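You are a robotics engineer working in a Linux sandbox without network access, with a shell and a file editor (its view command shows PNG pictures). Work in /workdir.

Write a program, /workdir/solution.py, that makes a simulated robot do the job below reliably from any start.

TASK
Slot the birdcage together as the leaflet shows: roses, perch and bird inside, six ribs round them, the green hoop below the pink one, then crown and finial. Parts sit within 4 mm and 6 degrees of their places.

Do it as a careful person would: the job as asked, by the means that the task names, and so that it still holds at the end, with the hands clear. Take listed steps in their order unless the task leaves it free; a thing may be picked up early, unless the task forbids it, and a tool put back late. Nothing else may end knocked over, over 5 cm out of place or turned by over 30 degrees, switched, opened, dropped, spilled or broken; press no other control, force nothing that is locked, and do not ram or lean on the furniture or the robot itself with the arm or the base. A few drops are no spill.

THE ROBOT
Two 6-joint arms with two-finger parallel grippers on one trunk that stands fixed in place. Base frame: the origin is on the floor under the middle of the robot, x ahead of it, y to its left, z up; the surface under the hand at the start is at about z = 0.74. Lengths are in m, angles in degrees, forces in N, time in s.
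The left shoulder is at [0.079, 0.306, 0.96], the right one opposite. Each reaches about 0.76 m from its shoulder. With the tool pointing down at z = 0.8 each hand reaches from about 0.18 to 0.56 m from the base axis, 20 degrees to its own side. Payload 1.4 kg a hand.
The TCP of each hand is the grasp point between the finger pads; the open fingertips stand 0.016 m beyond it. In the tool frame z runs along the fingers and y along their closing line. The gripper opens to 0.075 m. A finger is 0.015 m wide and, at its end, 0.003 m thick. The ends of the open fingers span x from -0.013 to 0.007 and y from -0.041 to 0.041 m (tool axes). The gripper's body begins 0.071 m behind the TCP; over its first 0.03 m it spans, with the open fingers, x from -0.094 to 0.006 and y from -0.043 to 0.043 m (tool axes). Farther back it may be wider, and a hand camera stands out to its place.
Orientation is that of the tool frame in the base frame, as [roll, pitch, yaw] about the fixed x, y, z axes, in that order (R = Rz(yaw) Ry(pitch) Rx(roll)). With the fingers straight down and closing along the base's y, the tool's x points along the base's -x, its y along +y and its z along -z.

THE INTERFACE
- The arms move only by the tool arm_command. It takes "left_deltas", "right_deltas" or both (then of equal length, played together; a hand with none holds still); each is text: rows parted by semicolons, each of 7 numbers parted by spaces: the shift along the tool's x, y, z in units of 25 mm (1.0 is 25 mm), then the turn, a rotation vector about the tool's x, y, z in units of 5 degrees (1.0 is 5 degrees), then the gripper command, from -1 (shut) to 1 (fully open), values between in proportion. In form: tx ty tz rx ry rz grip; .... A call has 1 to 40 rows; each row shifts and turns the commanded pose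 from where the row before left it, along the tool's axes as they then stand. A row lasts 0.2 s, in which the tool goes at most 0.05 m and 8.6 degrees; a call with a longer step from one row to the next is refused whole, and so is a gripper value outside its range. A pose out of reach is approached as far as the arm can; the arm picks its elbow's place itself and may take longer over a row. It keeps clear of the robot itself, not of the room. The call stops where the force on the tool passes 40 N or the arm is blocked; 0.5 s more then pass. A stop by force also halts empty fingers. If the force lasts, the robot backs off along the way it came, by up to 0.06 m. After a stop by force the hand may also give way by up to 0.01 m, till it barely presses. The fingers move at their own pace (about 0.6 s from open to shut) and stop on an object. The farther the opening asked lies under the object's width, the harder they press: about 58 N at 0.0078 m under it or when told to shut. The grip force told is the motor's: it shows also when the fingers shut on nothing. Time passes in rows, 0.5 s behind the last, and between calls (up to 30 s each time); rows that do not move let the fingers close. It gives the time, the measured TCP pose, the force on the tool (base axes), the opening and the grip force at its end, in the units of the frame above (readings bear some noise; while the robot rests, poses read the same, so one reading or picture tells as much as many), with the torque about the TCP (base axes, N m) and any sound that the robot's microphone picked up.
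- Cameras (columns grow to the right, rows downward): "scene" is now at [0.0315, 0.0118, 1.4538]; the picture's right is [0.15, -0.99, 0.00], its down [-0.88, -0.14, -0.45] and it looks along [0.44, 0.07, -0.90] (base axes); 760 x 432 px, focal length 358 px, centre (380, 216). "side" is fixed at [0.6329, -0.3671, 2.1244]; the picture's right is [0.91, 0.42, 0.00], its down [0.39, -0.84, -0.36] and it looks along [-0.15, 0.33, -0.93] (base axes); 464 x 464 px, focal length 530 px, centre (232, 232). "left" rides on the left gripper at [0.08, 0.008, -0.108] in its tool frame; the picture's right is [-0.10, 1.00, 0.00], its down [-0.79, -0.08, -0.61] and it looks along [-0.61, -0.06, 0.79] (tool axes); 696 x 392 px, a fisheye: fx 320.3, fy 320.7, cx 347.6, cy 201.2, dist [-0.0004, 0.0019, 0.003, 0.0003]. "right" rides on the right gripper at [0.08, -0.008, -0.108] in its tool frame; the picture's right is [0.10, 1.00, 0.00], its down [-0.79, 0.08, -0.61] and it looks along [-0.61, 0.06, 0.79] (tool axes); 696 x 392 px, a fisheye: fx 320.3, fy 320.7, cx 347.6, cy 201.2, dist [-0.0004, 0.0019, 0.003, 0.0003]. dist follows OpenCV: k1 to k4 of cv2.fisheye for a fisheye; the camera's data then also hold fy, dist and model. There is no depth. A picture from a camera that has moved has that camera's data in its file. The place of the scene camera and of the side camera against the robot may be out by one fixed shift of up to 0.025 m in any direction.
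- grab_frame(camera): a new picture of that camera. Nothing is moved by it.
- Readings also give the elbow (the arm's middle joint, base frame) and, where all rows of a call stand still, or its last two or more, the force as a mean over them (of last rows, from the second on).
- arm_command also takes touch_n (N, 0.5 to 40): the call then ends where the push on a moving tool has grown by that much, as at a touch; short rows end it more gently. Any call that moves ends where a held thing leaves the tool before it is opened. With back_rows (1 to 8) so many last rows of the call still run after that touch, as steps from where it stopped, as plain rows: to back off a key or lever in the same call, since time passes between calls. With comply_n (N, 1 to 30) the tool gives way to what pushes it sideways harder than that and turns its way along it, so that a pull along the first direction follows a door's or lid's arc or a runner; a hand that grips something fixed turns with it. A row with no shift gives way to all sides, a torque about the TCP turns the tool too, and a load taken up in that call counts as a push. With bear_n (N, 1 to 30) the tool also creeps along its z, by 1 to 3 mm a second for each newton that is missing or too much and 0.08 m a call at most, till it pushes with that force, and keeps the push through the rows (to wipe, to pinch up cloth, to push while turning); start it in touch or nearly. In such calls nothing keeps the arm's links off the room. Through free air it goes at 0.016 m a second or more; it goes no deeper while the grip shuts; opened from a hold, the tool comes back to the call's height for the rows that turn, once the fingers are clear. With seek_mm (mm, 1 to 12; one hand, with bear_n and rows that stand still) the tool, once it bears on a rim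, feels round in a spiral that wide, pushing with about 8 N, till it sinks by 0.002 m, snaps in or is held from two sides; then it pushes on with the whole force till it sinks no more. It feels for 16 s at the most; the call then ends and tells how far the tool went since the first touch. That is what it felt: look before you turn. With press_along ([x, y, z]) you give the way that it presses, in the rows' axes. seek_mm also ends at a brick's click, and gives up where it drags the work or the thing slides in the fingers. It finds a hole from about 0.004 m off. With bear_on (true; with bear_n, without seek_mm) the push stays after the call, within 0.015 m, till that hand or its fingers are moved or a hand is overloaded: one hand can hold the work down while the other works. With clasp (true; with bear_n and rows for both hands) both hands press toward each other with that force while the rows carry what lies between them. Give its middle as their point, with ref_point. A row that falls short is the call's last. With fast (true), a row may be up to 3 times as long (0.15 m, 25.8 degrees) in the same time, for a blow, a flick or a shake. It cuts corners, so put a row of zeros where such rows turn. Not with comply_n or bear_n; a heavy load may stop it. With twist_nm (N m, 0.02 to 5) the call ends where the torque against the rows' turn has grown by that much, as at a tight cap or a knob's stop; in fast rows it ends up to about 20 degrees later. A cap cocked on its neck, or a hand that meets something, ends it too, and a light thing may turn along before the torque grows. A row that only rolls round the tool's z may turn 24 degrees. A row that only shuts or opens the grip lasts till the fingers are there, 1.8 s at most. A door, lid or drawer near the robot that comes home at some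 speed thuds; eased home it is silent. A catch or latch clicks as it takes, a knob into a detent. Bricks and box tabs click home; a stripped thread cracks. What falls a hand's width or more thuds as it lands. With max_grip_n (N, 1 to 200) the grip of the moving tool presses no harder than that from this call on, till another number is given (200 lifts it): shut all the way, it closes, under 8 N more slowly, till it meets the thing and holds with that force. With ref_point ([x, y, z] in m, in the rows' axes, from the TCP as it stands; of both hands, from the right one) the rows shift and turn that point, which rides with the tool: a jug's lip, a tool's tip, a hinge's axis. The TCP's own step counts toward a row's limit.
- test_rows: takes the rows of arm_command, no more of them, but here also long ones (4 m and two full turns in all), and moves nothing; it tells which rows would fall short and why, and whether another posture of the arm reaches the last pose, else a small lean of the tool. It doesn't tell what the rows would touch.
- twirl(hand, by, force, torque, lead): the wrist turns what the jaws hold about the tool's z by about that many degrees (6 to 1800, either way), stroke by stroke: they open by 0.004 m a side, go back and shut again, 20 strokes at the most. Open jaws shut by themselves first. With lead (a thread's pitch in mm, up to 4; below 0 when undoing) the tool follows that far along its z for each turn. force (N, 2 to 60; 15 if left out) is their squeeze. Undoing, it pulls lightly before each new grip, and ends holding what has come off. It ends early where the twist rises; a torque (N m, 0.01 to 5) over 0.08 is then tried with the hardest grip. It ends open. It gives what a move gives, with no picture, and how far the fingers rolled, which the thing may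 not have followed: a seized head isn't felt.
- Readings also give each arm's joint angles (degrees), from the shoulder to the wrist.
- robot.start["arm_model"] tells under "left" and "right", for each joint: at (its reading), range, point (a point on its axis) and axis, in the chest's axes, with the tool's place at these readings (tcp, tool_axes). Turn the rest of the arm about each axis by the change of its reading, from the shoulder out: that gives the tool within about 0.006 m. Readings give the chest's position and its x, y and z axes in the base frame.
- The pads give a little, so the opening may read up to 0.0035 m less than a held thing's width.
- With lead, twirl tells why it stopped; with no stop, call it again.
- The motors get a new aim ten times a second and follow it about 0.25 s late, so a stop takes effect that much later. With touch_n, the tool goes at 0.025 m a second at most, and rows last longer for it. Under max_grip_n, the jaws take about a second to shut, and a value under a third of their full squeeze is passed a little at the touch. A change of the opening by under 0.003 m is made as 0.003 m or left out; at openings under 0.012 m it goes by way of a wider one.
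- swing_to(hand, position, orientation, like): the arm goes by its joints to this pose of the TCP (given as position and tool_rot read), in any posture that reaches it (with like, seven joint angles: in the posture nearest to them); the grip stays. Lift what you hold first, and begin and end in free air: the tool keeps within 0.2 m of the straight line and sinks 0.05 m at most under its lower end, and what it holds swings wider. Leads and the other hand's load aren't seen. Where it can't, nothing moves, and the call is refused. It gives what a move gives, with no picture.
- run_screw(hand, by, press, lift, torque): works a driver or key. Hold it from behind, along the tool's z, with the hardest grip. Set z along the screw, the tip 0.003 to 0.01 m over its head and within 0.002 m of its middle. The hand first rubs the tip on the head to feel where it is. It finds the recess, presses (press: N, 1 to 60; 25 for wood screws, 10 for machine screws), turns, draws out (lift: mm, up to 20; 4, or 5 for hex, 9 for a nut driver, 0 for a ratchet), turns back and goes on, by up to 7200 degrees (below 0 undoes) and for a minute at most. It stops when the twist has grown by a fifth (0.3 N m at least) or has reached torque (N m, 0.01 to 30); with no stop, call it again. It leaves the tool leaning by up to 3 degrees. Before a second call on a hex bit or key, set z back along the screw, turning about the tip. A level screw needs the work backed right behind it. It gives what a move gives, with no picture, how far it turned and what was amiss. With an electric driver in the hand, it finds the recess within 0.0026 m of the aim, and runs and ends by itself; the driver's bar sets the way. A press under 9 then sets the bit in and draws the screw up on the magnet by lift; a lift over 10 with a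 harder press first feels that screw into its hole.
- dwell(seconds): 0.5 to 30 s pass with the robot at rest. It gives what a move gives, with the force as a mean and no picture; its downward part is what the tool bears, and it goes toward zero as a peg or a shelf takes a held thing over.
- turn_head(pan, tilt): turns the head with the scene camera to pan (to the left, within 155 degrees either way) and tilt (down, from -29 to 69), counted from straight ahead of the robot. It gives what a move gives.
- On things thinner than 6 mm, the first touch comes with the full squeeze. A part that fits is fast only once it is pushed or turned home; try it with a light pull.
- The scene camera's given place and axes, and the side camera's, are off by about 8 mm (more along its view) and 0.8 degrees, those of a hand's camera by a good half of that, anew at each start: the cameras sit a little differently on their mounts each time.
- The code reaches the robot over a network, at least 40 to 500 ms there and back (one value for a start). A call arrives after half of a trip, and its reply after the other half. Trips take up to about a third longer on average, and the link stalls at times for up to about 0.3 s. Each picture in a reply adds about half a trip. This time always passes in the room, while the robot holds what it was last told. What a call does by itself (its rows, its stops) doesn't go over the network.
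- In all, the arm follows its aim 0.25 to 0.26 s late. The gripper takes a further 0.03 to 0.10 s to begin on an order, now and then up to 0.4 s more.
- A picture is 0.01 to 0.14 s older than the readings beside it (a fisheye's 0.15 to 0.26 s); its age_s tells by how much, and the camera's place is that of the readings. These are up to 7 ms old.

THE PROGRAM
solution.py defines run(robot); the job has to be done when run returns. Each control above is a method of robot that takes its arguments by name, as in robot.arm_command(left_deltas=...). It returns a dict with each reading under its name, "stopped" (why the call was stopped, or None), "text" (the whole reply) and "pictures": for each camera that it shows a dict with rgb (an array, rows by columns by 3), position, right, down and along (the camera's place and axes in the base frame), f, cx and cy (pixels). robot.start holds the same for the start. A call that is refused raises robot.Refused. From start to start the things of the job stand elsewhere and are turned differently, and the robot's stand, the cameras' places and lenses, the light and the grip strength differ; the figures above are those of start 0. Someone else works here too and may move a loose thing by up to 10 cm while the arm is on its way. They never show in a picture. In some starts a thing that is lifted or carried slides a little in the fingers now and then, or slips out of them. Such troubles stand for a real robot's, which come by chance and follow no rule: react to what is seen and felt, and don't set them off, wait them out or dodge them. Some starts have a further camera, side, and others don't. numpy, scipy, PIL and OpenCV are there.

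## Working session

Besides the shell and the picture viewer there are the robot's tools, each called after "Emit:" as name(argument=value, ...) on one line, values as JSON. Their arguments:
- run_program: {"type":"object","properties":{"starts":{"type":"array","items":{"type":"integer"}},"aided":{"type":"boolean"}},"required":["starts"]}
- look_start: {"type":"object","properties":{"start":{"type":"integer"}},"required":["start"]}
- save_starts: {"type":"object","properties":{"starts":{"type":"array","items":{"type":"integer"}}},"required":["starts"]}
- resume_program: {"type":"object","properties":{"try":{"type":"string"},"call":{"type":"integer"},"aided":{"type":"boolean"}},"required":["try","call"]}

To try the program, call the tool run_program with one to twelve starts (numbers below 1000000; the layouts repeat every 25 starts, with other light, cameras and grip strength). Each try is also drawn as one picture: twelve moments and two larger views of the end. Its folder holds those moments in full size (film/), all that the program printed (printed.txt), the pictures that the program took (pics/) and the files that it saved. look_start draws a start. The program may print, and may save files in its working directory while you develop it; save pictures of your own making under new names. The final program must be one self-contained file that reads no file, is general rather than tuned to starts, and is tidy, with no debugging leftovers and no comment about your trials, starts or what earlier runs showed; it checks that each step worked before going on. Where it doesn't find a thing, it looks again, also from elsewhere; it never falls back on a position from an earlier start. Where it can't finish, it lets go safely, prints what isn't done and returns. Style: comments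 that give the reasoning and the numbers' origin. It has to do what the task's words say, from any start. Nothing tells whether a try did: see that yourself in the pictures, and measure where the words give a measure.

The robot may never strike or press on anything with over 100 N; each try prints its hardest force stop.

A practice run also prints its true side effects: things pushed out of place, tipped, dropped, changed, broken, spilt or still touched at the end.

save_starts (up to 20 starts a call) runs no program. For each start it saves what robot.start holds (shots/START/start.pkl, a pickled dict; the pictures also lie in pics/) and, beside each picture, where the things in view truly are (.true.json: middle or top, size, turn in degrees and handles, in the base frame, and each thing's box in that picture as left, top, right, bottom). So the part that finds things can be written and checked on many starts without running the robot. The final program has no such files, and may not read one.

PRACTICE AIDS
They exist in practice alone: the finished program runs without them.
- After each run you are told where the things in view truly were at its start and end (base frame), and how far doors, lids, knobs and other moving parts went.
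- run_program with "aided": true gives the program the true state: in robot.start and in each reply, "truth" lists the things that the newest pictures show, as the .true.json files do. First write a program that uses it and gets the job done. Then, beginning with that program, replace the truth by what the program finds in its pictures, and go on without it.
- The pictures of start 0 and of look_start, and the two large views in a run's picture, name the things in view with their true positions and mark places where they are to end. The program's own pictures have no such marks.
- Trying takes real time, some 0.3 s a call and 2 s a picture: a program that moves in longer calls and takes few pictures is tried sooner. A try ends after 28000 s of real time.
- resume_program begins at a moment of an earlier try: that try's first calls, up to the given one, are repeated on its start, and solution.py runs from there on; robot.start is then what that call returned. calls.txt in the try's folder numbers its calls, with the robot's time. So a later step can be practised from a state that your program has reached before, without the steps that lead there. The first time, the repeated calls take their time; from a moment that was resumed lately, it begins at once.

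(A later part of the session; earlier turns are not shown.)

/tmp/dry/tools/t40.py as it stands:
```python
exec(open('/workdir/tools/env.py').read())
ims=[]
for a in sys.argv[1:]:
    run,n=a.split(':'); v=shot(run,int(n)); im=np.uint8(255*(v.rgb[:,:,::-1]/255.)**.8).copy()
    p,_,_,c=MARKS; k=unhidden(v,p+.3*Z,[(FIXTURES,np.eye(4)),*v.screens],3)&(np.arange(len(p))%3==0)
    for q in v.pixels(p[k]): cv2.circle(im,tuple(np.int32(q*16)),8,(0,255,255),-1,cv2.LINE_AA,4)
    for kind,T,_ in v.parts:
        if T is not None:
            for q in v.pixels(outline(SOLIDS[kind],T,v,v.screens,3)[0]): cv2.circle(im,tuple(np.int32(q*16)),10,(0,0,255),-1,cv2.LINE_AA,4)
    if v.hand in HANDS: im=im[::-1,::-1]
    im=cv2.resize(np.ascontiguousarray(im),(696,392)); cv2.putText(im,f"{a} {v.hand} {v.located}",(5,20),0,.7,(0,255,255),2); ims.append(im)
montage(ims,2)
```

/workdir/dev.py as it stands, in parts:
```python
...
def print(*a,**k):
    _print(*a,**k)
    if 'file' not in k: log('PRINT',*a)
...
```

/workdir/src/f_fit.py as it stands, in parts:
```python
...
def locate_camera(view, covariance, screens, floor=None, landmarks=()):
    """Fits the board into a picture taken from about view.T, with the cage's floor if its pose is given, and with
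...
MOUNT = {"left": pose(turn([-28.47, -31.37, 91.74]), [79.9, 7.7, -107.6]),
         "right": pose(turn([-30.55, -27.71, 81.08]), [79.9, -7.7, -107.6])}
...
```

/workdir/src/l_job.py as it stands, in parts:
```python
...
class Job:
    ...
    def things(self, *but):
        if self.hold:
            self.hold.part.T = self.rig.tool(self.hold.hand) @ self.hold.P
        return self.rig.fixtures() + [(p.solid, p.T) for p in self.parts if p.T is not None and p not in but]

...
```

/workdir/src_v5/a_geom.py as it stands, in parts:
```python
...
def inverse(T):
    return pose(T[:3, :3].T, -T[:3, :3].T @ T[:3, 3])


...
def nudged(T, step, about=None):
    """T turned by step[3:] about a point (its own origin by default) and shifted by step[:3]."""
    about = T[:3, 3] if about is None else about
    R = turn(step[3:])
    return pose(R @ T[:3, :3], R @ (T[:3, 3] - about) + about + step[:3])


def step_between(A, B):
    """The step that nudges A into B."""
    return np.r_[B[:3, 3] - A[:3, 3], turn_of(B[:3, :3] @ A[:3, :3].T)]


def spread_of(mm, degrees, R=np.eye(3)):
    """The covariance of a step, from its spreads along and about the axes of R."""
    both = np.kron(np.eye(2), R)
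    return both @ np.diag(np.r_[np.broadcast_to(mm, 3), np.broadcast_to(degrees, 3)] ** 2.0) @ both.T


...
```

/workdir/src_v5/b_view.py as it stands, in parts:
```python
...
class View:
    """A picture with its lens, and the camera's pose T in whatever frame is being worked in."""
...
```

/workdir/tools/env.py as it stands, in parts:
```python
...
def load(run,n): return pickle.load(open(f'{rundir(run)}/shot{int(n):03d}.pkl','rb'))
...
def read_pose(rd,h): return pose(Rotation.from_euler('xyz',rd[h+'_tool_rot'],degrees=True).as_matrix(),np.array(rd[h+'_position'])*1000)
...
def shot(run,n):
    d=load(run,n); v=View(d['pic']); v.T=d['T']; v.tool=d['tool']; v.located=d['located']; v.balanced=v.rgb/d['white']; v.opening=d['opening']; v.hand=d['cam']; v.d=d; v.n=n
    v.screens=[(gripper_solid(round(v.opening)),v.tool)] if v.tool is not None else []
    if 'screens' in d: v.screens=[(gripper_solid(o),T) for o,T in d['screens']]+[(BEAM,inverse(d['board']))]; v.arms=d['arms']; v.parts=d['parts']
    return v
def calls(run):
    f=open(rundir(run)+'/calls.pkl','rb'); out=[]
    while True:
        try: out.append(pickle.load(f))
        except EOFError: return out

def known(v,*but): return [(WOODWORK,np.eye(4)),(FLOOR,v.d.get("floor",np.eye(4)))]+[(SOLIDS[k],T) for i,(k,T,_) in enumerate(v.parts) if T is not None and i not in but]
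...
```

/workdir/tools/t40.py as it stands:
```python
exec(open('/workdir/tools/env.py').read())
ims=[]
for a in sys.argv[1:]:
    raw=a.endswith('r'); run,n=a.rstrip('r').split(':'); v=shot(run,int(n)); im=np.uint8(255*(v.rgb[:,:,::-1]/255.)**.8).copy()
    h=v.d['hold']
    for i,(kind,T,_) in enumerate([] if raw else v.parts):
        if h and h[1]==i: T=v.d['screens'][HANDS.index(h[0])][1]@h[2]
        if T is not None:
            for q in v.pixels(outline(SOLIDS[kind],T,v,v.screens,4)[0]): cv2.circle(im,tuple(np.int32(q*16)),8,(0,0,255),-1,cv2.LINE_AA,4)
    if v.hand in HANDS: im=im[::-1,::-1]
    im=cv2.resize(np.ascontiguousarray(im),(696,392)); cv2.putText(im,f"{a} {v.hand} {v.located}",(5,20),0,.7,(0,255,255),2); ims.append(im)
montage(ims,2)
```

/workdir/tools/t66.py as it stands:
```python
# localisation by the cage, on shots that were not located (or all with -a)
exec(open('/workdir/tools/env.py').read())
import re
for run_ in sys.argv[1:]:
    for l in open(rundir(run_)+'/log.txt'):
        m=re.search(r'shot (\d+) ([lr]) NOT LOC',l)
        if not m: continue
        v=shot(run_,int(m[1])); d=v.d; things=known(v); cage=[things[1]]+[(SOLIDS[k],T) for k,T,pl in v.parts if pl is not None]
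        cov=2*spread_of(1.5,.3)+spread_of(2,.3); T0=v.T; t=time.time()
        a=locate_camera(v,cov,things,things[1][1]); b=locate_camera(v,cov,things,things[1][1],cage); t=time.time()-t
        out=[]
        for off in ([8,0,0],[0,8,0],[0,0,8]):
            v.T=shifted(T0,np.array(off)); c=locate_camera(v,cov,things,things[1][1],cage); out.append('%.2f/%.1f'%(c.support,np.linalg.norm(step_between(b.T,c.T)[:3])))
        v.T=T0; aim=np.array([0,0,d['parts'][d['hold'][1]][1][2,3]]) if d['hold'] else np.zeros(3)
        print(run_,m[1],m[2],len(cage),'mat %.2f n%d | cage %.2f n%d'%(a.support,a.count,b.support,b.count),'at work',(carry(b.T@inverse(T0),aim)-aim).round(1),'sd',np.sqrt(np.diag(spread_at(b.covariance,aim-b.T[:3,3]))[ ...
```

```bash
cd /workdir && cat src/a_geom.py src/b_view.py src/d_arm.py
```

```text
import collections
import contextlib
import copy
import functools
import itertools

import cv2
import numpy as np
from scipy.linalg import block_diag
from scipy.ndimage import minimum_filter1d
from scipy.spatial import ConvexHull, cKDTree
from scipy.spatial.distance import cdist
from scipy.spatial.transform import Rotation

# ----------------------------------------------------------------------------------------------
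# Poses. Lengths are in mm and angles in degrees throughout; a pose is a 4 x 4 matrix.
# ----------------------------------------------------------------------------------------------

X, Y, Z = np.eye(3)


def unit(v):
    v = np.asarray(v, float)
    return v / (np.linalg.norm(v, axis=-1, keepdims=True) + 1e-12)


def turn(vector):
    """Rotation matrix of a rotation vector in degrees."""
    return cv2.Rodrigues(np.radians(np.asarray(vector, float)))[0]


def turn_of(R):
    return np.degrees(Rotation.from_matrix(R).as_rotvec())


def pose(R=None, p=(0, 0, 0)):
    T = np.eye(4)
    if R is not None:
        T[:3, :3] = R
    T[:3, 3] = p
    return T


def inverse(T):
    return pose(T[:3, :3].T, -T[:3, :3].T @ T[:3, 3])


def carry(T, points):
    return np.asarray(points, float) @ T[:3, :3].T + T[:3, 3]


def shifted(T, by):
    return pose(T[:3, :3], T[:3, 3] + by)


def nudged(T, step, about=None):
    """T turned by step[3:] about a point (its own origin by default) and shifted by step[:3]."""
    about = T[:3, 3] if about is None else about
    R = turn(step[3:])
    return pose(R @ T[:3, :3], R @ (T[:3, 3] - about) + about + step[:3])


def step_between(A, B):
    """The step that nudges A into B."""
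    return np.r_[B[:3, 3] - A[:3, 3], turn_of(B[:3, :3] @ A[:3, :3].T)]


def spread_of(mm, degrees, R=np.eye(3)):
    """The covariance of a step, from its spreads along and about the axes of R."""
    both = np.kron(np.eye(2), R)
    return both @ np.diag(np.r_[np.broadcast_to(mm, 3), np.broadcast_to(degrees, 3)] ** 2.0) @ both.T


def spread_at(covariance, offset):
    """The same uncertainty, told for steps about a point that lies offset away."""
    lever = np.eye(6)
    lever[:3, 3:] = np.radians(np.cross(np.eye(3), offset)).T
    return lever @ covariance @ lever.T


def spread_turned(covariance, R):
    both = np.kron(np.eye(2), R)
    return both @ covariance @ both.T


def angle_between(a, b):
    return np.degrees(np.arccos(np.clip(np.sum(unit(a) * unit(b), -1), -1, 1)))


def swing(a, b):
    """The smallest rotation that takes direction a to direction b."""
    axis = np.cross(a, b)
    if np.linalg.norm(axis) < 1e-9:
        axis = np.cross(a, [0.3, 0.5, 0.8])
    return turn(unit(axis) * angle_between(a, b))


def heading(degrees):
    a = np.radians(degrees)
    return np.stack([np.cos(a), np.sin(a), np.zeros_like(a)], -1)


# ----------------------------------------------------------------------------------------------
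# Pictures
# ----------------------------------------------------------------------------------------------

class View:
    """A picture with its lens, and the camera's pose T in whatever frame is being worked in."""

    def __init__(self, picture):
        self.rgb = np.asarray(picture["rgb"], np.float32)
        self.height, self.width = self.rgb.shape[:2]
        self.f = np.array([picture["f"], picture.get("fy", picture["f"])], float)
        self.centre = np.array([picture["cx"], picture["cy"]], float)
        self.dist = picture.get("dist")
        u, _, vt = np.linalg.svd(np.c_[picture["right"], picture["down"], picture["along"]])
        self.told = pose(u @ vt, np.asarray(picture["position"], float) * 1000)
        self.T = self.told.copy()
        self.screens = []                 # the two grippers and the robot's beam, as (solid, pose)
        self.arms = (), ()                # the centres and radii of balls that stand for the arms in view
        self.balanced = None              # rgb scaled so that the cage's floor would be (1, 1, 1)

    def _bend(self, angle):
        k, a2 = self.dist, angle * angle
        return 1 + a2 * (k[0] + a2 * (k[1] + a2 * (k[2] + a2 * k[3])))

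    def pixels(self, points, T=None):
        T = self.T if T is None else T
        c = (np.asarray(points, float) - T[:3, 3]) @ T[:3, :3]
        if self.dist is None:
            scale = 1 / np.maximum(c[..., 2], 1e-3)
        else:
            r = np.hypot(c[..., 0], c[..., 1]) + 1e-9
            angle = np.arctan2(r, c[..., 2])
            scale = angle * self._bend(angle) / r
        return c[..., :2] * scale[..., None] * self.f + self.centre

    def own_rays(self, pixels):
        """Unit rays in the camera's axes."""
        m = (np.asarray(pixels, float) - self.centre) / self.f
        if self.dist is None:
            return unit(np.concatenate([m, np.ones_like(m[..., :1])], -1))
        r = angle = np.linalg.norm(m, axis=-1, keepdims=True) + 1e-9
        for _ in range(4):
            angle = r / self._bend(angle)
        return np.concatenate([m / r * np.sin(angle), np.cos(angle)], -1)

    def rays(self, pixels):
        return self.own_rays(pixels) @ self.T[:3, :3].T

    def on_level(self, pixels, z):
        """Where the rays of these pixels meet the level plane at height z."""
        d = self.rays(pixels)
        return self.T[:3, 3] + d * (z - self.T[2, 3]) / np.minimum(d[..., 2:], -1e-3)

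    def shows(self, pixels, margin=3):
        inside = ((pixels >= margin) & (pixels <= [self.width - 1 - margin, self.height - 1 - margin])).all(-1)
        if self.dist is not None:
            # The fisheye's image circle ends about 350 px from the centre.
            inside &= np.linalg.norm(pixels - self.centre, axis=-1) < 335
        return inside


def sample(image, pixels):
    """Bilinear look-up at an array of pixels of any shape."""
    flat = np.clip(pixels.reshape(-1, 2), -10, 2000).astype(np.float32)
    width = 512
    padded = np.resize(flat, (-(-max(len(flat), 1) // width), width, 2)) if len(flat) else np.zeros((1, 1, 2), "f")
    out = cv2.remap(image, padded, None, cv2.INTER_LINEAR, borderMode=cv2.BORDER_REPLICATE)
    return out.reshape((-1,) + image.shape[2:])[:len(flat)].reshape(pixels.shape[:-1] + image.shape[2:])


# ----------------------------------------------------------------------------------------------
# The arms. Link lengths are those of robot.start["arm_model"]; poses here are in the base frame.
# Joints: azimuth, shoulder, elbow, wrist pitch, wrist yaw, roll.
# ----------------------------------------------------------------------------------------------

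HANDS = ("left", "right")
OTHER = {"left": "right", "right": "left"}
SHOULDER = {"left": np.array([60.0, 300, 960]), "right": np.array([60.0, -300, 960])}
SHOULDER_OUT, UPPER_ARM, WRIST_LINK = 20, 264, 74
FOREARM, FOREARM_BEND = np.hypot(245, 60), np.arctan2(60, 245)
WRIST_TO_TCP = np.array([44, 0, 166.3])
JOINT_LOW = np.array([-140, -88, 14, -88, -88, -118.0])   # an elbow under 14 degrees is past stretched
JOINT_HIGH = np.array([140, 118, 175, 88, 88, 118.0])


def about(axis, radians):
    """Rotation matrices about one coordinate axis, for an array of angles."""
    c, s = np.cos(radians), np.sin(radians)
    i, j = (axis + 1) % 3, (axis + 2) % 3
    R = np.zeros(np.shape(radians) + (3, 3))
    R[..., axis, axis], R[..., i, i], R[..., j, j], R[..., j, i], R[..., i, j] = 1, c, c, s, -s
    return R


def joints_for(hand, T):
    """Joint angles for an array of tool poses, and how many degrees each stays clear of the limits."""
    R, wrist = T[..., :3, :3], T[..., :3, 3] - T[..., :3, :3] @ WRIST_TO_TCP - SHOULDER[hand]
    azimuth = np.arctan2(wrist[..., 1], wrist[..., 0])
    R = about(2, -azimuth) @ R
    yaw, pitch = np.arcsin(np.clip(R[..., 1, 2], -1, 1)), np.arctan2(-R[..., 2, 2], R[..., 0, 2])
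    out = np.hypot(wrist[..., 0], wrist[..., 1]) - SHOULDER_OUT - WRIST_LINK * np.cos(pitch)
    up = wrist[..., 2] + WRIST_LINK * np.sin(pitch)
    span = np.hypot(out, up)
    inner = np.arccos(np.clip((UPPER_ARM ** 2 + FOREARM ** 2 - span ** 2) / (2 * UPPER_ARM * FOREARM), -1, 1))
    shoulder = np.arctan2(out, up) - np.arctan2(FOREARM * np.sin(inner), UPPER_ARM - FOREARM * np.cos(inner))
    elbow = np.pi - inner + FOREARM_BEND
    rest = about(1, -np.pi / 2) @ about(2, -yaw) @ about(1, -pitch) @ R
    q = np.degrees(np.stack([azimuth, shoulder, elbow, pitch - shoulder - elbow + np.pi / 2, yaw,
                             np.arctan2(rest[..., 1, 0], rest[..., 0, 0])], -1))
    room = np.minimum(q - JOINT_LOW, JOINT_HIGH - q)
    room[..., 2] -= 15 * (q[..., 2] < 60)                 # near full stretch a few mm cost many degrees
    return q, room.min(-1)


def chain(hand, joints):
    """For an array of postures: a point on each joint's axis, the axes, and the tool's pose."""
    q = np.moveaxis(np.radians(joints), -1, 0)
    slope, pitch = q[1] + q[2] - np.pi / 2 - FOREARM_BEND, q[1] + q[2] + q[3] - np.pi / 2
    plane = about(2, q[0])
    falls = np.stack([0 * slope, 0 * slope, q[1] - np.pi / 2, slope, pitch, pitch], -1)
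    links = about(1, falls)[..., 0] * np.array([0, SHOULDER_OUT, UPPER_ARM, FOREARM, WRIST_LINK, 0])[:, None]
    points = SHOULDER[hand] + np.cumsum(links, -2) @ np.swapaxes(plane, -1, -2)
    wrist = plane @ about(1, pitch)
    T = np.zeros(np.shape(pitch) + (4, 4))
    T[..., :3, :3] = wrist @ about(2, q[4]) @ about(1, np.pi / 2) @ about(2, q[5])
    T[..., :3, 3], T[..., 3, 3] = points[..., 5, :] + T[..., :3, :3] @ WRIST_TO_TCP, 1
    axes = np.stack([plane[..., 2], plane[..., 1], plane[..., 1], plane[..., 1], wrist[..., 2], T[..., :3, 2]], -2)
    return points, axes, T


def tool_turn(towards, tilt, roll=0.0):
    """The tool leaning from straight down towards a heading, its camera behind and below when roll is 0."""
    return turn(Z * towards) @ turn(-Y * tilt) @ turn(Y * 180) @ turn(Z * roll)


class ArmError:
    """Learns, from located pictures, how far the true tool pose lies from the one that the motors tell.

    A Gaussian process in the base frame: joint offsets, sag under gravity and a shift of the whole board explain
    most of it; a part that is smooth in the posture and a part that fades with travel take the rest."""

    def __init__(self, hand, read):
        self.hand, self.sights, self.solved = hand, [], None
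        self.last_joints, self.travel, self.play = joints_for(hand, read)[0], 0.0, 0.0

    def _after(self, joints):
        """The degrees travelled in all, and the side to which the azimuth's gear play (0.3 degrees) is taken up."""
        change = joints - self.last_joints
        return self.travel + np.abs(change).max(), np.clip(self.play + change[0] / 0.15, -1, 1)

    def moved_to(self, read):
        joints = joints_for(self.hand, read)[0]
        (self.travel, self.play), self.last_joints = self._after(joints), joints

    def _terms(self, read):
        joints = joints_for(self.hand, read)[0]
        points, axes, T = chain(self.hand, joints)
        J = np.c_[np.radians(np.cross(axes, T[:3, 3] - points)), axes].T
        masses = np.array([points[2], points[3], carry(T, [-44, 0, -100])])
        carried = np.array([[0, 0, 0], [1.5, 1, 1], [0, 1, 1], [0, 0, 1], [0, 0, 1], [0, 0, 0.3]])
        load = (np.einsum("jmk,jk->jm", np.cross(masses - points[:, None], -Z), axes) * carried).sum(1)
        whole = np.eye(6)
        whole[:3, 3:] = np.radians(np.cross(np.eye(3), T[:3, 3] - SHOULDER[self.hand])).T
        travel, play = self._after(joints)
        linear = np.c_[2.0 * J, J * load / [1, 1000, 500, 150, 150, 40], whole * [10, 10, 4, 0.7, 0.7, 1],
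                       np.kron(np.eye(2), T[:3, :3]) * [0.7, 0.7, 0.7, 0.3, 0.3, 0.3], 0.1 * play * J[:, 0]]
        return joints, travel, linear, np.c_[J * [0.5, 0.5, 0.7, 1, 1, 1], np.diag([2.5, 2.5, 2.5, 0.2, 0.2, 0.2])]

    @staticmethod
    def _kernel(a, b):
        apart = np.sum(((a[0][:, None] - b[0]) / 35) ** 2, -1)
        near = 0.2 ** 2 * np.exp(-0.5 * apart) + 0.15 ** 2 * np.exp(-np.abs(a[1][:, None] - b[1]) / 60)
        return (np.concatenate(a[2]) @ np.concatenate(b[2]).T
                + np.kron(near, np.ones((6, 6))) * (np.concatenate(a[3]) @ np.concatenate(b[3]).T))

    def learn(self, read, true, covariance):
        self.sights = self.sights[-39:] + [(*self._terms(read), step_between(read, true), covariance)]
        known = [np.array(column) for column in zip(*self.sights)]
        gain = np.linalg.inv(self._kernel(known, known) + block_diag(*known[5]))
        self.solved = known, gain, gain @ known[4].ravel()

    def mean_shift(self):
        return np.mean([sight[4][:3] for sight in self.sights] or [np.zeros(3)], 0)

    def true_pose(self, read):
        """The likeliest true pose for a reading, and its covariance."""
        here = [np.array([term]) for term in self._terms(read)]
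        if self.solved is None:
            return read, self._kernel(here, here)
        known, gain, weights = self.solved
        link = self._kernel(here, known)
        return nudged(read, link @ weights), self._kernel(here, here) - link @ gain @ link.T

    def reading_for(self, true):
        read = true
        for _ in range(3):
            read = nudged(read, step_between(self.true_pose(read)[0], true))
        return read
```

```bash
cd /workdir && export OMP_NUM_THREADS=1 OPENBLAS_NUM_THREADS=1 && python tools/t66.py 18s59 18s62 18s60 18s65 18s79 18s57 18s63 18s51 17s31 17s46 17s27 17s53 17s33 17s41 17s47 17s49 2>&1 | tail -80
```

```text
18s62 211 l 15 mat 0.74 n75 | cage 0.80 n223 at work [ 1.3  1.9 -0.2] sd [0.5 1.7 0.7] 0.77/0.6 0.79/1.8 0.78/0.8 0.5s
18s62 213 l 15 mat 0.76 n75 | cage 0.80 n224 at work [ 1.   2.5 -0.3] sd [0.5 1.7 0.7] 0.77/0.6 0.80/1.9 0.78/0.4 0.6s
18s62 215 l 15 mat 0.71 n76 | cage 0.77 n226 at work [ 0.4  3.3 -0.4] sd [0.5 1.7 0.7] 0.75/1.0 0.78/2.7 0.76/0.6 0.5s
18s62 217 l 15 mat 0.73 n78 | cage 0.71 n238 at work [ 0.4  3.7 -0.2] sd [0.5 1.7 0.7] 0.68/0.7 0.71/2.9 0.72/0.8 0.5s
18s62 223 l 15 mat 0.81 n74 | cage 0.65 n220 at work [ 1.1 -4.4  4.4] sd [0.5 1.7 0.7] 0.65/1.3 0.51/9.3 0.68/2.1 0.5s
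18s62 225 l 15 mat 0.80 n78 | cage 0.63 n228 at work [ 0.6 -2.2  1.9] sd [0.5 1.7 0.7] 0.63/0.5 0.60/2.6 0.66/1.5 0.5s
18s62 229 l 15 mat 0.80 n75 | cage 0.55 n227 at work [0.3 0.3 0.3] sd [0.6 1.8 0.7] 0.52/6.7 0.51/3.1 0.58/7.6 0.5s
18s62 231 l 15 mat 0.77 n79 | cage 0.54 n228 at work [ 0.4 -0.7  1.8] sd [0.5 1.9 0.7] 0.49/5.9 0.52/3.4 0.63/1.4 0.5s
18s62 233 l 15 mat 0.78 n78 | cage 0.55 n224 at work [-0.3  0.9  0.5] sd [0.6 1.8 0.7] 0.50/7.6 0.55/2.9 0.65/1.0 0.5s
18s62 296 l 15 mat 0.00 n0 | cage 0.48 n196 at work [-2.9 -2.  -1.2] sd [1.5 0.9 0.7] 0.47/2.2 0.32/6.8 0.47/1.9 0.4s
18s62 297 r 15 mat 0.86 n63 | cage 0.84 n193 at work [-1.1 -0.4  0.7] sd [0.6 1.8 0.7] 0.78/0.7 0.84/2.8 0.82/1.2 0.5s
18s62 298 l 15 mat 0.00 n0 | cage 0.52 n238 at work [-1.6  0.2 -2. ] sd [1.4 0.8 0.7] 0.49/2.1 0.50/0.9 0.50/2.1 0.5s
18s62 299 r 15 mat 0.82 n63 | cage 0.82 n194 at work [-1.1 -0.4  0.8] sd [0.6 1.8 0.7] 0.77/0.4 0.83/2.7 0.82/1.6 0.5s
18s62 300 l 15 mat 0.00 n0 | cage 0.49 n285 at work [-1.4  0.  -2.1] sd [1.2 0.7 0.8] 0.46/1.6 0.46/0.5 0.49/1.6 0.5s
18s62 301 r 15 mat 0.81 n64 | cage 0.76 n194 at work [-1.1  0.9  1.4] sd [0.6 1.9 0.8] 0.72/0.2 0.81/3.5 0.77/0.9 0.5s
18s62 302 l 15 mat 0.00 n0 | cage 0.51 n224 at work [-2.   0.5 -2.9] sd [1.9 1.4 0.8] 0.48/4.4 0.50/1.1 0.30/12.0 0.5s
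18s60 79 l 6 mat 0.76 n55 | cage 0.85 n111 at work [-4.5  1.3 -2.1] sd [0.7 1.9 0.6] 0.44/11.5 0.83/2.8 0.57/9.9 0.4s
18s60 80 l 6 mat 0.00 n0 | cage 0.00 n0 at work [ 0. -0. -0.] sd [2.9 2.9 2.8] 0.00/8.0 0.00/8.0 0.00/8.0 0.1s
18s60 81 l 6 mat 0.00 n0 | cage 0.95 n78 at work [-5.6  3.1  0.9] sd [1.8 0.8 0.5] 0.76/8.0 0.94/0.7 0.96/4.1 0.2s
18s60 83 l 6 mat 1.00 n12 | cage 0.87 n114 at work [0.2 0.2 0.5] sd [1.4 0.8 0.4] 0.88/1.1 0.88/0.3 0.90/0.7 0.4s
18s60 85 l 6 mat 0.00 n0 | cage 0.86 n107 at work [-0.9 -0.3  0.2] sd [1.4 0.8 0.4] 0.86/1.4 0.84/0.6 0.89/0.2 0.3s
18s60 87 l 6 mat 0.00 n0 | cage 0.87 n111 at work [-0.5 -0.8 -0.3] sd [1.4 0.8 0.4] 0.87/0.9 0.85/0.6 0.90/0.4 0.3s
18s60 89 l 6 mat 0.00 n0 | cage 0.81 n153 at work [-1.1 -1.1 -0.3] sd [1.3 0.7 0.5] 0.77/1.8 0.76/0.8 0.82/0.4 0.1s
18s60 91 l 6 mat 0.00 n0 | cage 0.89 n102 at work [-0.6 -0.3  0.7] sd [1.8 1.  0.5] 0.88/2.0 0.88/1.0 0.81/0.5 0.3s
18s60 242 l 15 mat 0.00 n0 | cage 0.58 n166 at work [-0.6  1.  -3.1] sd [0.7 1.7 0.6] 0.55/0.9 0.58/2.8 0.22/14.0 0.4s
18s60 243 r 15 mat 0.00 n0 | cage 0.74 n150 at work [-0.5  1.3  0.3] sd [1.8 0.9 0.8] 0.75/2.6 0.73/1.7 0.76/1.9 0.5s
18s60 244 l 15 mat 0.00 n0 | cage 0.55 n211 at work [-0.2  0.6 -2.8] sd [0.6 1.6 0.7] 0.51/0.6 0.54/2.3 0.58/0.9 0.5s
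18s60 245 r 15 mat 0.00 n0 | cage 0.76 n147 at work [-0.5  0.9  0.5] sd [1.8 0.9 0.8] 0.77/2.7 0.72/2.1 0.75/2.0 0.7s
18s60 246 l 15 mat 0.00 n0 | cage 0.50 n284 at work [-1.8 -1.1 -2.1] sd [0.5 1.3 0.7] 0.46/0.3 0.48/1.3 0.51/0.9 0.8s
18s60 247 r 15 mat 0.00 n0 | cage 0.71 n140 at work [0.5 2.3 0.2] sd [1.8 0.9 0.8] 0.70/3.2 0.69/2.1 0.70/3.2 0.7s
18s60 248 l 15 mat 0.00 n0 | cage 0.50 n279 at work [-1.9 -1.3 -2.4] sd [0.5 1.3 0.7] 0.47/0.4 0.49/1.9 0.51/1.0 0.8s
18s60 249 r 15 mat 0.00 n0 | cage 0.73 n140 at work [0.6 2.5 0.1] sd [1.8 0.9 0.8] 0.73/3.1 0.70/2.2 0.70/3.1 0.6s
18s60 250 l 15 mat 0.00 n0 | cage 0.53 n265 at work [ 0.5 -0.  -2.8] sd [0.5 1.2 0.7] 0.50/0.4 0.52/2.1 0.54/0.8 0.9s
18s60 251 r 15 mat 0.00 n0 | cage 0.70 n140 at work [0.8 1.1 0.3] sd [1.8 0.9 0.8] 0.71/3.0 0.70/2.4 0.71/2.7 0.8s
18s60 252 l 15 mat 0.00 n0 | cage 0.52 n226 at work [-2.1  0.6 -2.8] sd [1.2 1.8 0.7] 0.51/1.2 0.52/3.3 0.53/1.2 0.8s
18s60 253 r 15 mat 0.97 n20 | cage 0.74 n159 at work [ 1.6  2.3 -0. ] sd [1.8 0.9 0.8] 0.73/3.0 0.72/1.4 0.71/2.0 0.7s
18s60 259 l 15 mat 0.13 n566 | cage 0.13 n1023 at work [-2.5 -1.1 -2.5] sd [0.3 0.6 0.7] 0.13/15.8 0.13/15.8 0.12/14.8 1.6s
18s65 67 l 6 mat 0.81 n69 | cage 0.81 n69 at work [ 0.2  0.  -0.2] sd [2.7 1.6 1.3] 0.71/5.7 0.55/9.0 0.73/3.2 0.5s
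18s65 71 l 6 mat 0.80 n80 | cage 0.84 n181 at work [0.1 1.2 0.3] sd [0.6 1.1 0.4] 0.86/1.6 0.84/0.4 0.84/1.1 0.6s
18s65 98 r 7 mat 0.20 n330 | cage 0.32 n555 at work [ 0.3 -1.2 -0.2] sd [0.2 0.6 0.2] 0.32/0.0 0.32/0.1 0.31/0.1 1.2s
18s79 71 l 6 mat 0.94 n51 | cage 0.94 n102 at work [-0.8 -0.7 -0.6] sd [0.7 2.1 0.6] 0.57/8.4 0.87/6.7 0.80/0.9 0.5s
18s79 72 l 6 mat 0.00 n0 | cage 0.97 n68 at work [-1.  -0.2 -0.3] sd [1.9 0.9 0.5] 0.89/5.1 0.98/1.0 0.98/0.4 0.3s
18s79 74 l 6 mat 1.00 n12 | cage 0.92 n103 at work [-1.  -0.7 -1. ] sd [1.5 0.8 0.4] 0.94/1.1 0.89/0.4 0.21/7.4 0.5s
18s79 76 l 6 mat 0.95 n15 | cage 0.85 n154 at work [ 0.1  0.3 -0.7] sd [1.2 0.7 0.5] 0.85/0.6 0.85/0.3 0.84/0.3 0.5s
18s79 78 l 6 mat 1.00 n12 | cage 0.86 n110 at work [-0.9  0.3 -1. ] sd [1.4 1.  0.5] 0.84/2.3 0.87/0.9 0.85/0.5 0.5s
18s79 109 r 8 mat 0.80 n77 | cage 0.67 n192 at work [ 0.1 -1.7 -0.8] sd [0.9 1.1 0.6] 0.65/0.6 0.62/2.3 0.63/1.2 0.7s
18s79 195 l 15 mat 0.88 n66 | cage 0.85 n170 at work [-0.1 -0.4 -0.7] sd [0.6 1.8 0.8] 0.82/0.4 0.86/2.7 0.83/1.0 0.9s
18s79 197 l 15 mat 0.81 n69 | cage 0.83 n169 at work [-0.3 -0.3 -1.2] sd [0.6 1.9 0.8] 0.83/0.4 0.87/2.8 0.83/1.3 0.9s
18s79 199 l 15 mat 0.80 n69 | cage 0.77 n167 at work [-5.3 -1.3 -1. ] sd [0.6 1.9 0.8] 0.67/3.3 0.81/3.0 0.72/2.4 0.8s
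18s79 201 l 15 mat 0.88 n66 | cage 0.83 n170 at work [ 0.3 -0.  -0.7] sd [0.5 1.9 0.8] 0.80/0.6 0.86/3.0 0.82/0.9 0.9s
18s79 203 l 15 mat 0.85 n65 | cage 0.84 n168 at work [ 1.7  0.5 -1.1] sd [0.7 1.9 0.8] 0.83/0.3 0.87/3.0 0.81/1.2 0.8s
17s31 228 r 12 mat 0.90 n44 | cage 0.68 n317 at work [-1.6  2.  -0.5] sd [1.3 0.3 0.4] 0.67/1.1 0.67/0.7 0.66/2.6 0.8s
17s46 92 l 7 mat 0.00 n0 | cage 0.00 n0 at work [ 0.  0. -0.] sd [3.7 4.5 5. ] 0.00/8.0 0.00/8.0 0.00/8.0 0.1s
17s46 94 l 7 mat 0.00 n0 | cage 0.00 n0 at work [ 0.  0. -0.] sd [3.7 4.5 5. ] 0.00/8.0 0.00/8.0 0.00/8.0 0.1s
17s46 95 l 7 mat 0.00 n0 | cage 0.00 n0 at work [ 0.  0. -0.] sd [3.7 4.5 5. ] 0.00/8.0 0.00/8.0 0.00/8.0 0.1s
17s46 96 l 7 mat 0.00 n0 | cage 0.00 n0 at work [ 0.  0. -0.] sd [3.7 4.5 5. ] 0.00/8.0 0.00/8.0 0.00/8.0 0.1s
17s46 97 l 7 mat 0.00 n0 | cage 0.00 n0 at work [ 0.  0. -0.] sd [3.7 4.5 5. ] 0.00/8.0 0.00/8.0 0.00/8.0 0.1s
17s46 99 l 7 mat 0.00 n0 | cage 0.00 n0 at work [ 0.  0. -0.] sd [3.7 4.5 5. ] 0.00/8.0 0.00/8.0 0.00/8.0 0.1s
17s46 100 l 7 mat 0.00 n0 | cage 0.00 n0 at work [0. 0. 0.] sd [3.7 4.5 5. ] 0.00/8.0 0.00/8.0 0.00/8.0 0.1s
17s46 101 l 7 mat 0.00 n0 | cage 0.00 n0 at work [ 0.  0. -0.] sd [4.9 5.6 5. ] 0.00/8.0 0.00/8.0 0.00/8.0 0.1s
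17s46 102 l 7 mat 0.00 n0 | cage 0.00 n0 at work [ 0.  0. -0.] sd [5.  5.7 5. ] 0.00/8.0 0.00/8.0 0.00/8.0 0.1s
17s46 105 l 7 mat 0.00 n0 | cage 0.00 n0 at work [0. 0. 0.] sd [5.  5.7 5. ] 0.00/8.0 0.00/8.0 0.00/8.0 0.1s
17s46 107 l 7 mat 0.00 n0 | cage 0.00 n0 at work [0. 0. 0.] sd [5.  5.7 5. ] 0.00/8.0 0.00/8.0 0.00/8.0 0.1s
17s27 93 r 7 mat 0.93 n76 | cage 0.93 n76 at work [-0.2  0.2 -0.5] sd [2.3 2.4 1.9] 0.90/3.4 0.88/5.4 0.85/3.3 0.5s
17s53 99 l 6 mat 0.84 n60 | cage 0.84 n60 at work [ 0.5  0.4 -0.6] sd [2.7 1.7 1.4] 0.65/6.2 0.76/5.2 0.75/3.2 0.4s
17s53 103 l 6 mat 0.83 n73 | cage 0.88 n171 at work [-0.1  0.5 -0.5] sd [0.7 1.3 0.4] 0.86/1.8 0.87/0.4 0.83/0.9 0.8s
17s33 67 l 6 mat 0.80 n51 | cage 0.80 n51 at work [-0.7 -0.5 -0.3] sd [2.7 1.7 1.4] 0.65/6.0 0.37/9.1 0.78/3.3 0.3s
17s33 71 l 6 mat 0.82 n71 | cage 0.88 n136 at work [ 1.1  0.9 -0.5] sd [0.7 1.6 0.6] 0.89/1.2 0.89/1.1 0.87/1.1 0.8s
17s33 81 l 7 mat 0.79 n49 | cage 0.74 n82 at work [-0.5  1.4 -0.1] sd [1.5 1.5 1. ] 0.65/4.7 0.61/3.4 0.69/2.6 0.4s
17s41 70 r 6 mat 0.00 n0 | cage 0.00 n0 at work [-0.  0.  0.] sd [3.  3.  2.9] 0.77/6.7 0.00/8.0 0.00/8.0 0.1s
17s41 72 r 6 mat 0.94 n16 | cage 0.94 n16 at work [0.3 0.  0.5] sd [2.3 2.6 2.2] 0.76/6.2 0.87/7.7 0.00/7.7 0.2s
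17s41 74 r 6 mat 0.91 n27 | cage 0.94 n39 at work [ 0.1 -0.4  1. ] sd [2.1 1.5 1.1] 0.88/5.5 0.69/7.7 0.92/5.4 0.3s
17s41 76 r 6 mat 0.73 n29 | cage 0.79 n37 at work [ 0.5 -0.5  0.1] sd [1.9 1.8 1.2] 0.68/6.1 0.58/9.3 0.73/5.9 0.3s
17s41 194 r 15 mat 0.00 n0 | cage 0.64 n143 at work [ 1.2 -0.3  0.8] sd [1.  1.7 0.5] 0.63/1.1 0.63/1.9 0.72/0.5 0.8s
17s41 196 r 15 mat 0.00 n0 | cage 0.61 n184 at work [ 0.  -0.7  0.1] sd [0.9 1.6 0.5] 0.60/1.4 0.58/2.0 0.61/1.1 0.6s
17s41 198 r 15 mat 0.00 n0 | cage 0.53 n252 at work [ 0.7 -1.7  0.8] sd [0.7 1.3 0.5] 0.51/4.1 0.54/2.1 0.56/1.4 0.7s
17s41 200 r 15 mat 0.00 n0 | cage 0.56 n243 at work [ 0.8 -2.1 -0.2] sd [0.7 1.3 0.5] 0.52/4.0 0.54/2.7 0.57/1.6 0.6s
17s41 202 r 15 mat 0.00 n0 | cage 0.58 n199 at work [-0.7 -1.8 -0.1] sd [1.3 2.  0.5] 0.58/1.1 0.57/2.4 0.61/1.6 0.6s
17s49 71 l 6 mat 0.73 n49 | cage 0.73 n49 at work [-1.  -0.6 -0.8] sd [2.8 1.7 1.5] 0.57/6.5 0.60/5.0 0.69/3.1 0.3s
17s49 75 l 6 mat 0.70 n65 | cage 0.76 n158 at work [-0.8 -0.7 -0.8] sd [0.8 1.4 0.5] 0.76/1.6 0.80/0.6 0.76/0.8 0.6s
```

```bash
cd /workdir && grep -n -B14 -A14 "shot 259" runs/018_start60/log.txt | cut -c1-230; echo; grep -n -B10 -A6 "shot 98 " runs/018_start65/log.txt | cut -c1-230
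```

```text
979- 6199    =refit rib sup 0.70 n 74 off [0.3 1.7 0.9] 0.80
980- 6200    =refit rib sup 0.66 n 88 off [ 0.3  1.9 -0.6] 0.70
981- 6200    =refit rib sup 0.77 n 165 off [ 1.   1.7 -0.3] 0.20
982- 6201    =refit rib sup 0.66 n 129 off [0.6 1.2 0.5] 0.30
983- 6201    =refit rib sup 0.67 n 118 off [0.7 1.7 0.5] 1.00
984- 6202    =refit green hoop sup 0.88 n 284 off [-0.3  2.1  0.1] 0.80
985- 6202    =refit pink hoop sup 0.91 n 422 off [-0.2  1.8 -0.4] 1.00
986- 6202    =refit crown sup 0.94 n 195 off [ 0.4  0.1 -1. ] 0.60
987- 6202   fetch  [state 624] t=1236
988- 6222      #625 arm l 2  F [0. 0. 1.] w 33.6/0N  SHORT row 2 (row 2: joint 4 at its end (1 is at the shoulder); short by 0.02 m and 3.0 degrees)
989- 6222 PRINT Trying again, as the left hand was stopped on its way: row 2 (row 2: joint 4 at its end (1 is at the shoulder); short by 0.02 m and 3.0 degrees)
990- 6222   audit  [state 625] t=1244
991- 6227      #626 arm l 2  F [-1.  0.  0.] w 33.6/0N 
992- 6227    =watch True 25/-59/r-4 [-58.  92. 270.]
993: 6231      #627 shot 259 l NOT LOCATED 
994- 6232    =watch True 12/2/r-2 [-29. -88. 223.]
995- 6241      #628 shot 260 r [ 0.1 -0.2 -0.  -0.1 -0.  -0. ] 
996- 6242    =refit rose sup 0.93 n 12 off [-0.2  1.6 -0.5] 0.80
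997- 6242    =refit rose sup 0.89 n 27 off [-0.5  1.8 -0.3] 1.90
998- 6242    =refit rose sup 0.00 n 0 off [-0.1  2.5 -0.5] 1.20
999- 6242    =refit perch sup 0.96 n 16 off [-0.1  2.2 -0.7] 0.30
1000- 6242    =refit bird sup 0.89 n 80 off [ 0.7  1.5 -1.6] 2.60
1001- 6242    =refit rib sup 0.70 n 47 off [-1.   2.1 -1.5] 1.10
1002- 6243    =refit rib sup 0.75 n 46 off [1.  2.  1.3] 1.60
1003- 6243    =refit rib sup 0.66 n 69 off [-1.6  1.9 -1. ] 1.70
1004- 6243    =refit rib sup 0.72 n 99 off [0.8 1.9 0.2] 0.80
1005- 6243    =refit rib sup 0.72 n 61 off [ 0.9  0.6 -0. ] 0.80
1006- 6244    =refit rib sup 0.66 n 55 off [0.4 1.9 0.5] 0.60
1007- 6244    =refit green hoop sup 0.87 n 166 off [-0.6  2.3  0.2] 1.20

379- 2445      #236 shot 95 l [ 0.2  0.1 -0.   0.  -0.   0.1] 
380- 2446    =measure sup 0.64 dP [ 0.   0.1  0.1 -0.2 -0.1 -0. ] tip [-0.5 -0.4] h 20.0 lean [-0.   0.2  0.2]
381- 2447   push 20.04
382- 2465      #237 arm r 14  F [ 0. -0.  1.] w 13.3/51N 
383- 2470      #238 arm r 3  F [-0.  0.  2.] w 13.3/51N 
384- 2478      #239 arm r 3  F [-1.  0.  1.] w 13.3/50N 
385- 2482      #240 shot 96 r [ 0.1  0.2  0.7 -0.  -0.1 -0. ] 
386- 2486      #241 shot 97 l [ 0.   0.1 -0.1  0.  -0.   0. ] 
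387- 2487    =measure sup 0.58 dP [ 0.5  0.5 -1.4  0.1  1.1  0.4] tip [ 0.  -0.2] h 2.2 lean [-0.6  0.5 -0.1]
388- 2500      #242 arm r 2 {'touch_n': 20} F [1. 0. 2.] w 13.3/51N 
389: 2503      #243 shot 98 r NOT LOCATED 
390- 2510      #244 shot 99 l [-0.  0. -0.  0. -0.  0.] 
391- 2517    =measure sup 0.28 dP [ 0.6  0.  -1.1  0.1  0.6  0.1] tip [-0.4  0.5] h 0.7 lean [-0.3  0.3  0. ]
392- 2555      #245 arm r 1 {'max_grip_n': 200} F [1. 0. 1.] w 32.3/0N 
393- 2560      #246 arm r 4  F [ 2.  0. -0.] w 32.3/0N 
394- 2562      #247 shot 100 r [-0.3  0.7 -0.9 -0.   0.1  0. ] 
395- 2565      #248 shot 101 l [-0.  0. -0.  0.  0.  0.] 
```

```bash
cd /workdir && export OMP_NUM_THREADS=1 OPENBLAS_NUM_THREADS=1 && cat > /tmp/q1.py <<'E'
exec(open('/workdir/tools/env.py').read())
for run_,rng in (('18s60',range(618,629)),('18s65',range(239,246))):
    C=calls(run_)
    for i in rng:
        name,k,r=C[i-1]
        print(i,name,{a:(b if not a.endswith('deltas') else b[:160]) for a,b in k.items()}, 'clock',r.get('clock'))
        if name=='arm_command':
            h='left' if 'left_deltas' in k else 'right'
            print('     ',h,np.array(r[h+'_position'])*1000,r[h+'_tool_rot'],r[h+'_joint angles'])
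        else: print('     ',{a:b for a,b in r.items()})
for run_,n in (('18s60',259),('18s65',98),('18s65',96)):
    d=load(run_,n); print({k:v for k,v in d['pic'].items() if k!='rgb'})
    v=View(d['pic']); h=d['cam']; print(step_between(read_pose(d['read'],h)@MOUNT[h],v.told))
E
python /tmp/q1.py
```

```text
618 grab_frame {'camera': 'left'} clock None
      {'stopped': None, 'taken': ''}
619 grab_frame {'camera': 'right'} clock None
      {'stopped': None, 'taken': ''}
620 grab_frame {'camera': 'scene'} clock None
      {'stopped': None, 'taken': ''}
621 arm_command {'left_deltas': '-1.4383 -0.5701 0.0769 0.1765 -0.2180 1.2507 -0.093; -0.9811 -0.4037 0.1174 0.1133 -0.1245 0.8191 -0.093; -0.9907 -0.4456 0.1746 0.1252 -0.1249 0.8190 -0.093; -'} clock 1231.3
      left [446.4  -5.6 960. ] [-175.0, 18.7, 116.5] [36.2, 54.0, 0.0, 29.4, 82.1, 77.0, -26.5]
622 grab_frame {'camera': 'left'} clock None
      {'stopped': None, 'taken': ''}
623 arm_command {'right_deltas': '-1.2846 0.7338 0.2336 0.0030 -0.0014 -0.0126 -0.093; -1.2441 0.9067 0.2919 0.0122 -0.0253 -0.0145 -0.093; -0.7760 0.7267 0.2476 0.0056 -0.0280 -0.0083 -0.093; -'} clock 1236.1
      right [ 457.9 -169.4  966.6] [179.3, 11.1, 179.9] [17.5, 33.1, 0.0, 63.8, 72.2, 92.7, 17.2]
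624 grab_frame {'camera': 'right'} clock None
      {'stopped': None, 'taken': ''}
625 arm_command {'left_deltas': '-0.8148 0.1063 -0.8162 0.0003 -1.0623 -0.0215 -0.093; -0.6520 -0.0525 -0.7826 0.0592 -0.8265 -0.0216 -0.093'} clock 1243.9
      left [ 459.8  -19.1 1000.1] [-175.4, 27.3, 116.7] [35.3, 56.6, 0.0, 16.0, 85.0, 73.5, -25.8]
626 arm_command {'left_deltas': '1.1340 -0.1493 -0.3417 0.1609 1.0339 -0.1409 -0.093; 1.1525 -0.1825 -0.2996 0.1933 1.0426 -0.1255 -0.093'} clock 1245.6
      left [430.9  29.1 990.9] [-173.9, 17.7, 116.9] [33.7, 45.5, 0.0, 37.7, 84.3, 76.0, -28.8]
627 grab_frame {'camera': 'left'} clock None
      {'stopped': None, 'taken': ''}
628 grab_frame {'camera': 'right'} clock None
      {'stopped': None, 'taken': ''}
239 arm_command {'right_deltas': '0.0854 0.0077 0.0446 0.0000 0.0000 0.0000 -1.000; 0.0854 0.0077 0.0446 0.0000 0.0000 0.0000 -1.000; 0.0854 0.0077 0.0446 0.0000 0.0000 0.0000 -1.000'} clock 513.0
      right [ 580.6 -110.3  861.1] [-169.5, 62.3, -111.1] [10.7, 39.6, 0.0, 98.7, -11.5, 50.0, -31.1]
240 grab_frame {'camera': 'right'} clock None
      {'stopped': None, 'taken': ''}
241 grab_frame {'camera': 'left'} clock None
      {'stopped': None, 'taken': ''}
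242 arm_command {'right_deltas': '0.0348 -0.0263 -0.0094 0.0278 -0.1021 -0.0256 -1.000; 0.0348 -0.0263 -0.0097 0.0278 -0.1021 -0.0256 -1.000', 'touch_n': 20} clock 516.0
      right [ 580.6 -111.5  859.5] [-169.1, 63.2, -110.6] [10.4, 39.8, 0.0, 99.6, -13.6, 49.2, -30.7]
243 grab_frame {'camera': 'right'} clock None
      {'stopped': None, 'taken': ''}
244 grab_frame {'camera': 'left'} clock None
      {'stopped': None, 'taken': ''}
245 arm_command {'right_deltas': '0.0000 0.0000 0.0000 0.0000 0.0000 0.0000 -0.147', 'max_grip_n': 200} clock 524.9
      right [ 580.7 -112.2  858.2] [-169.0, 63.3, -110.6] [10.2, 40.0, 0.0, 99.7, -14.0, 49.0, -30.7]
{'position': array([0.4 , 0.14, 1.07]), 'right': array([ 0.94,  0.33, -0.07]), 'down': array([ 0.25, -0.51,  0.83]), 'along': array([ 0.24, -0.79, -0.56]), 'f': 320.3, 'cx': 347.6, 'cy': 201.2, 'fy': 320.7, 'dist': array([-0.,  0.,  0.,  0.]), 'model': 'fisheye', 'age_s': 0.252}
[ 0.12  0.89 -0.45  0.05  0.25 -0.12]
{'position': array([ 0.52, -0.23,  0.84]), 'right': array([-0.87,  0.46, -0.17]), 'down': array([-0.24, -0.09,  0.97]), 'along': array([0.43, 0.88, 0.19]), 'f': 320.3, 'cx': 347.6, 'cy': 201.2, 'fy': 320.7, 'dist': array([-0.,  0.,  0.,  0.]), 'model': 'fisheye', 'age_s': 0.25}
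[-0.02 -0.78  0.32 -0.03  0.04 -0.12]
{'position': array([ 0.52, -0.23,  0.84]), 'right': array([-0.87,  0.46, -0.17]), 'down': array([-0.23, -0.08,  0.97]), 'along': array([0.43, 0.88, 0.17]), 'f': 320.3, 'cx': 347.6, 'cy': 201.2, 'fy': 320.7, 'dist': array([-0.,  0.,  0.,  0.]), 'model': 'fisheye', 'age_s': 0.244}
[ 0.17 -0.73  0.61 -0.06  0.06 -0.08]
```

```bash
cd /workdir && export OMP_NUM_THREADS=1 OPENBLAS_NUM_THREADS=1 && cat > /tmp/q1.py <<'E'
exec(open('/workdir/tools/env.py').read())
C=calls('18s60'); A=read_pose(C[624][2],'left'); B=read_pose(C[625][2],'left')
v=shot('18s60',259); things=known(v); T0=v.T
for f in np.arange(-0.6,1.3,0.1):
    P=nudged(B,step_between(B,A)*f); v.T=T0@inverse(MOUNT['left'])@inverse(B)@P@MOUNT['left']
    fit=locate_camera(v,spread_of(4,1),things,things[1][1]); print('%.1f'%f,'%.2f'%fit.support,fit.count,step_between(T0,fit.T))
E
python /tmp/q1.py
```

```text
-0.6 0.51 762 [-26.5   11.01 -15.42   5.73   3.39   0.04]
-0.5 0.42 737 [-24.94  -1.16  -8.1    5.84   3.47   0.  ]
-0.4 0.50 699 [-24.49  -9.46 -12.52   6.08   3.68  -0.01]
-0.3 0.26 670 [-25.02  11.3    2.03   2.98   3.04   0.59]
-0.2 0.25 635 [-18.51   3.37   5.42   2.92   4.     0.59]
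-0.1 0.14 587 [-8.55 -2.13  1.86  2.09  0.27  0.93]
-0.0 0.12 566 [ 4.17  4.63  8.08 -0.35 -0.22  0.1 ]
0.1 0.17 527 [ 9.98 -1.11 -3.47 -0.06 -1.41  0.78]
0.2 0.16 513 [ 7.8  -2.18  8.29 -0.76 -3.29 -0.24]
0.3 0.15 486 [11.87 -4.21  8.76 -0.88 -2.48 -0.12]
0.4 0.15 463 [  7.46 -11.01   0.91  -2.42  -3.31  -0.27]
0.5 0.14 442 [ 10.19 -17.91  -1.61  -3.92  -2.89  -0.28]
0.6 0.14 418 [ 15.21 -22.59   0.9   -4.7   -2.1   -0.09]
0.7 0.11 398 [ 15.01 -23.8    0.84  -5.6   -3.49  -1.13]
0.8 0.08 372 [ 24.   -33.5   -5.15  -6.09  -5.66  -1.72]
0.9 0.10 345 [ 22.81 -32.43  -1.33  -6.57  -6.22   0.82]
1.0 0.12 313 [ 26.67 -39.1   -2.32  -7.71  -6.13   0.19]
1.1 0.14 273 [ 27.33 -38.28   2.36  -8.44  -7.14  -0.87]
1.2 0.13 230 [ 32.06 -42.41  -6.25  -8.63  -7.38  -0.3 ]
```

```bash
cd /workdir && export OMP_NUM_THREADS=1 OPENBLAS_NUM_THREADS=1 && cat > /tmp/q1.py <<'E'
exec(open('/workdir/tools/env.py').read())
for n in range(250,268):
    d=load('18s60',n)
    if d['cam']!='left': continue
    R=read_pose(d['read'],'left'); print(n,d['located'],step_between(inverse(d['board'])@R,d['tool']),d['read']['left_joint angles'],d['pic']['age_s'])
v=shot('18s60',259); things=known(v); T0=v.T; best=None
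for s in ([-25,0,-10,5.8,3.5,0],):
    v.T=nudged(T0,np.array(s,float))
    for _ in range(3):
        fit=locate_camera(v,spread_of(12,1.5),things,things[1][1]); v.T=fit.T; print('%.2f'%fit.support,fit.count,step_between(T0,fit.T), step_between(T0@inverse(MOUNT['left']),fit.T@inverse(MOUNT['left'])))
E
python /tmp/q1.py; python tools/t40.py 18s60:259 18s60:257
```

```text
250 False [-18.13  -0.97  19.9   -3.75  -0.51   3.02] [26.5, 40.3, 0.0, 104.0, -49.5, 39.0, -4.6] 0.254
252 False [-17.74  -1.79  18.91  -3.34  -0.72   2.99] [23.2, 37.0, 0.0, 110.5, -50.9, 35.9, -4.5] 0.242
254 True [ 1.44 13.14 -1.8   4.73 -5.05  4.85] [-17.0, -0.9, 0.0, 97.8, 79.6, 83.2, -21.4] 0.257
257 True [  3.43 -15.75  28.46  -4.73  -9.23   5.49] [36.2, 54.0, 0.0, 29.4, 82.1, 77.0, -26.5] 0.256
259 False [  1.63 -13.5   20.56  -3.45  -8.69   5.31] [33.7, 45.5, 0.0, 37.7, 84.3, 76.0, -28.8] 0.252
261 True [-6.95 -8.95  3.64 -1.34 -4.46  5.63] [40.9, 41.3, 0.0, 42.7, 75.5, 67.4, -33.1] 0.241
263 True [-3.75 -3.65  2.28 -0.26 -4.15  5.58] [28.4, 37.8, 0.0, 63.1, 57.7, 60.8, -44.9] 0.227Traceback (most recent call last):
  File "/tmp/q1.py", line 3, in <module>
    d=load('18s60',n)
  File "<string>", line 7, in load
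FileNotFoundError: [Errno 2] No such file or directory: '/workdir/runs/018_start60/shot265.pkl'
```

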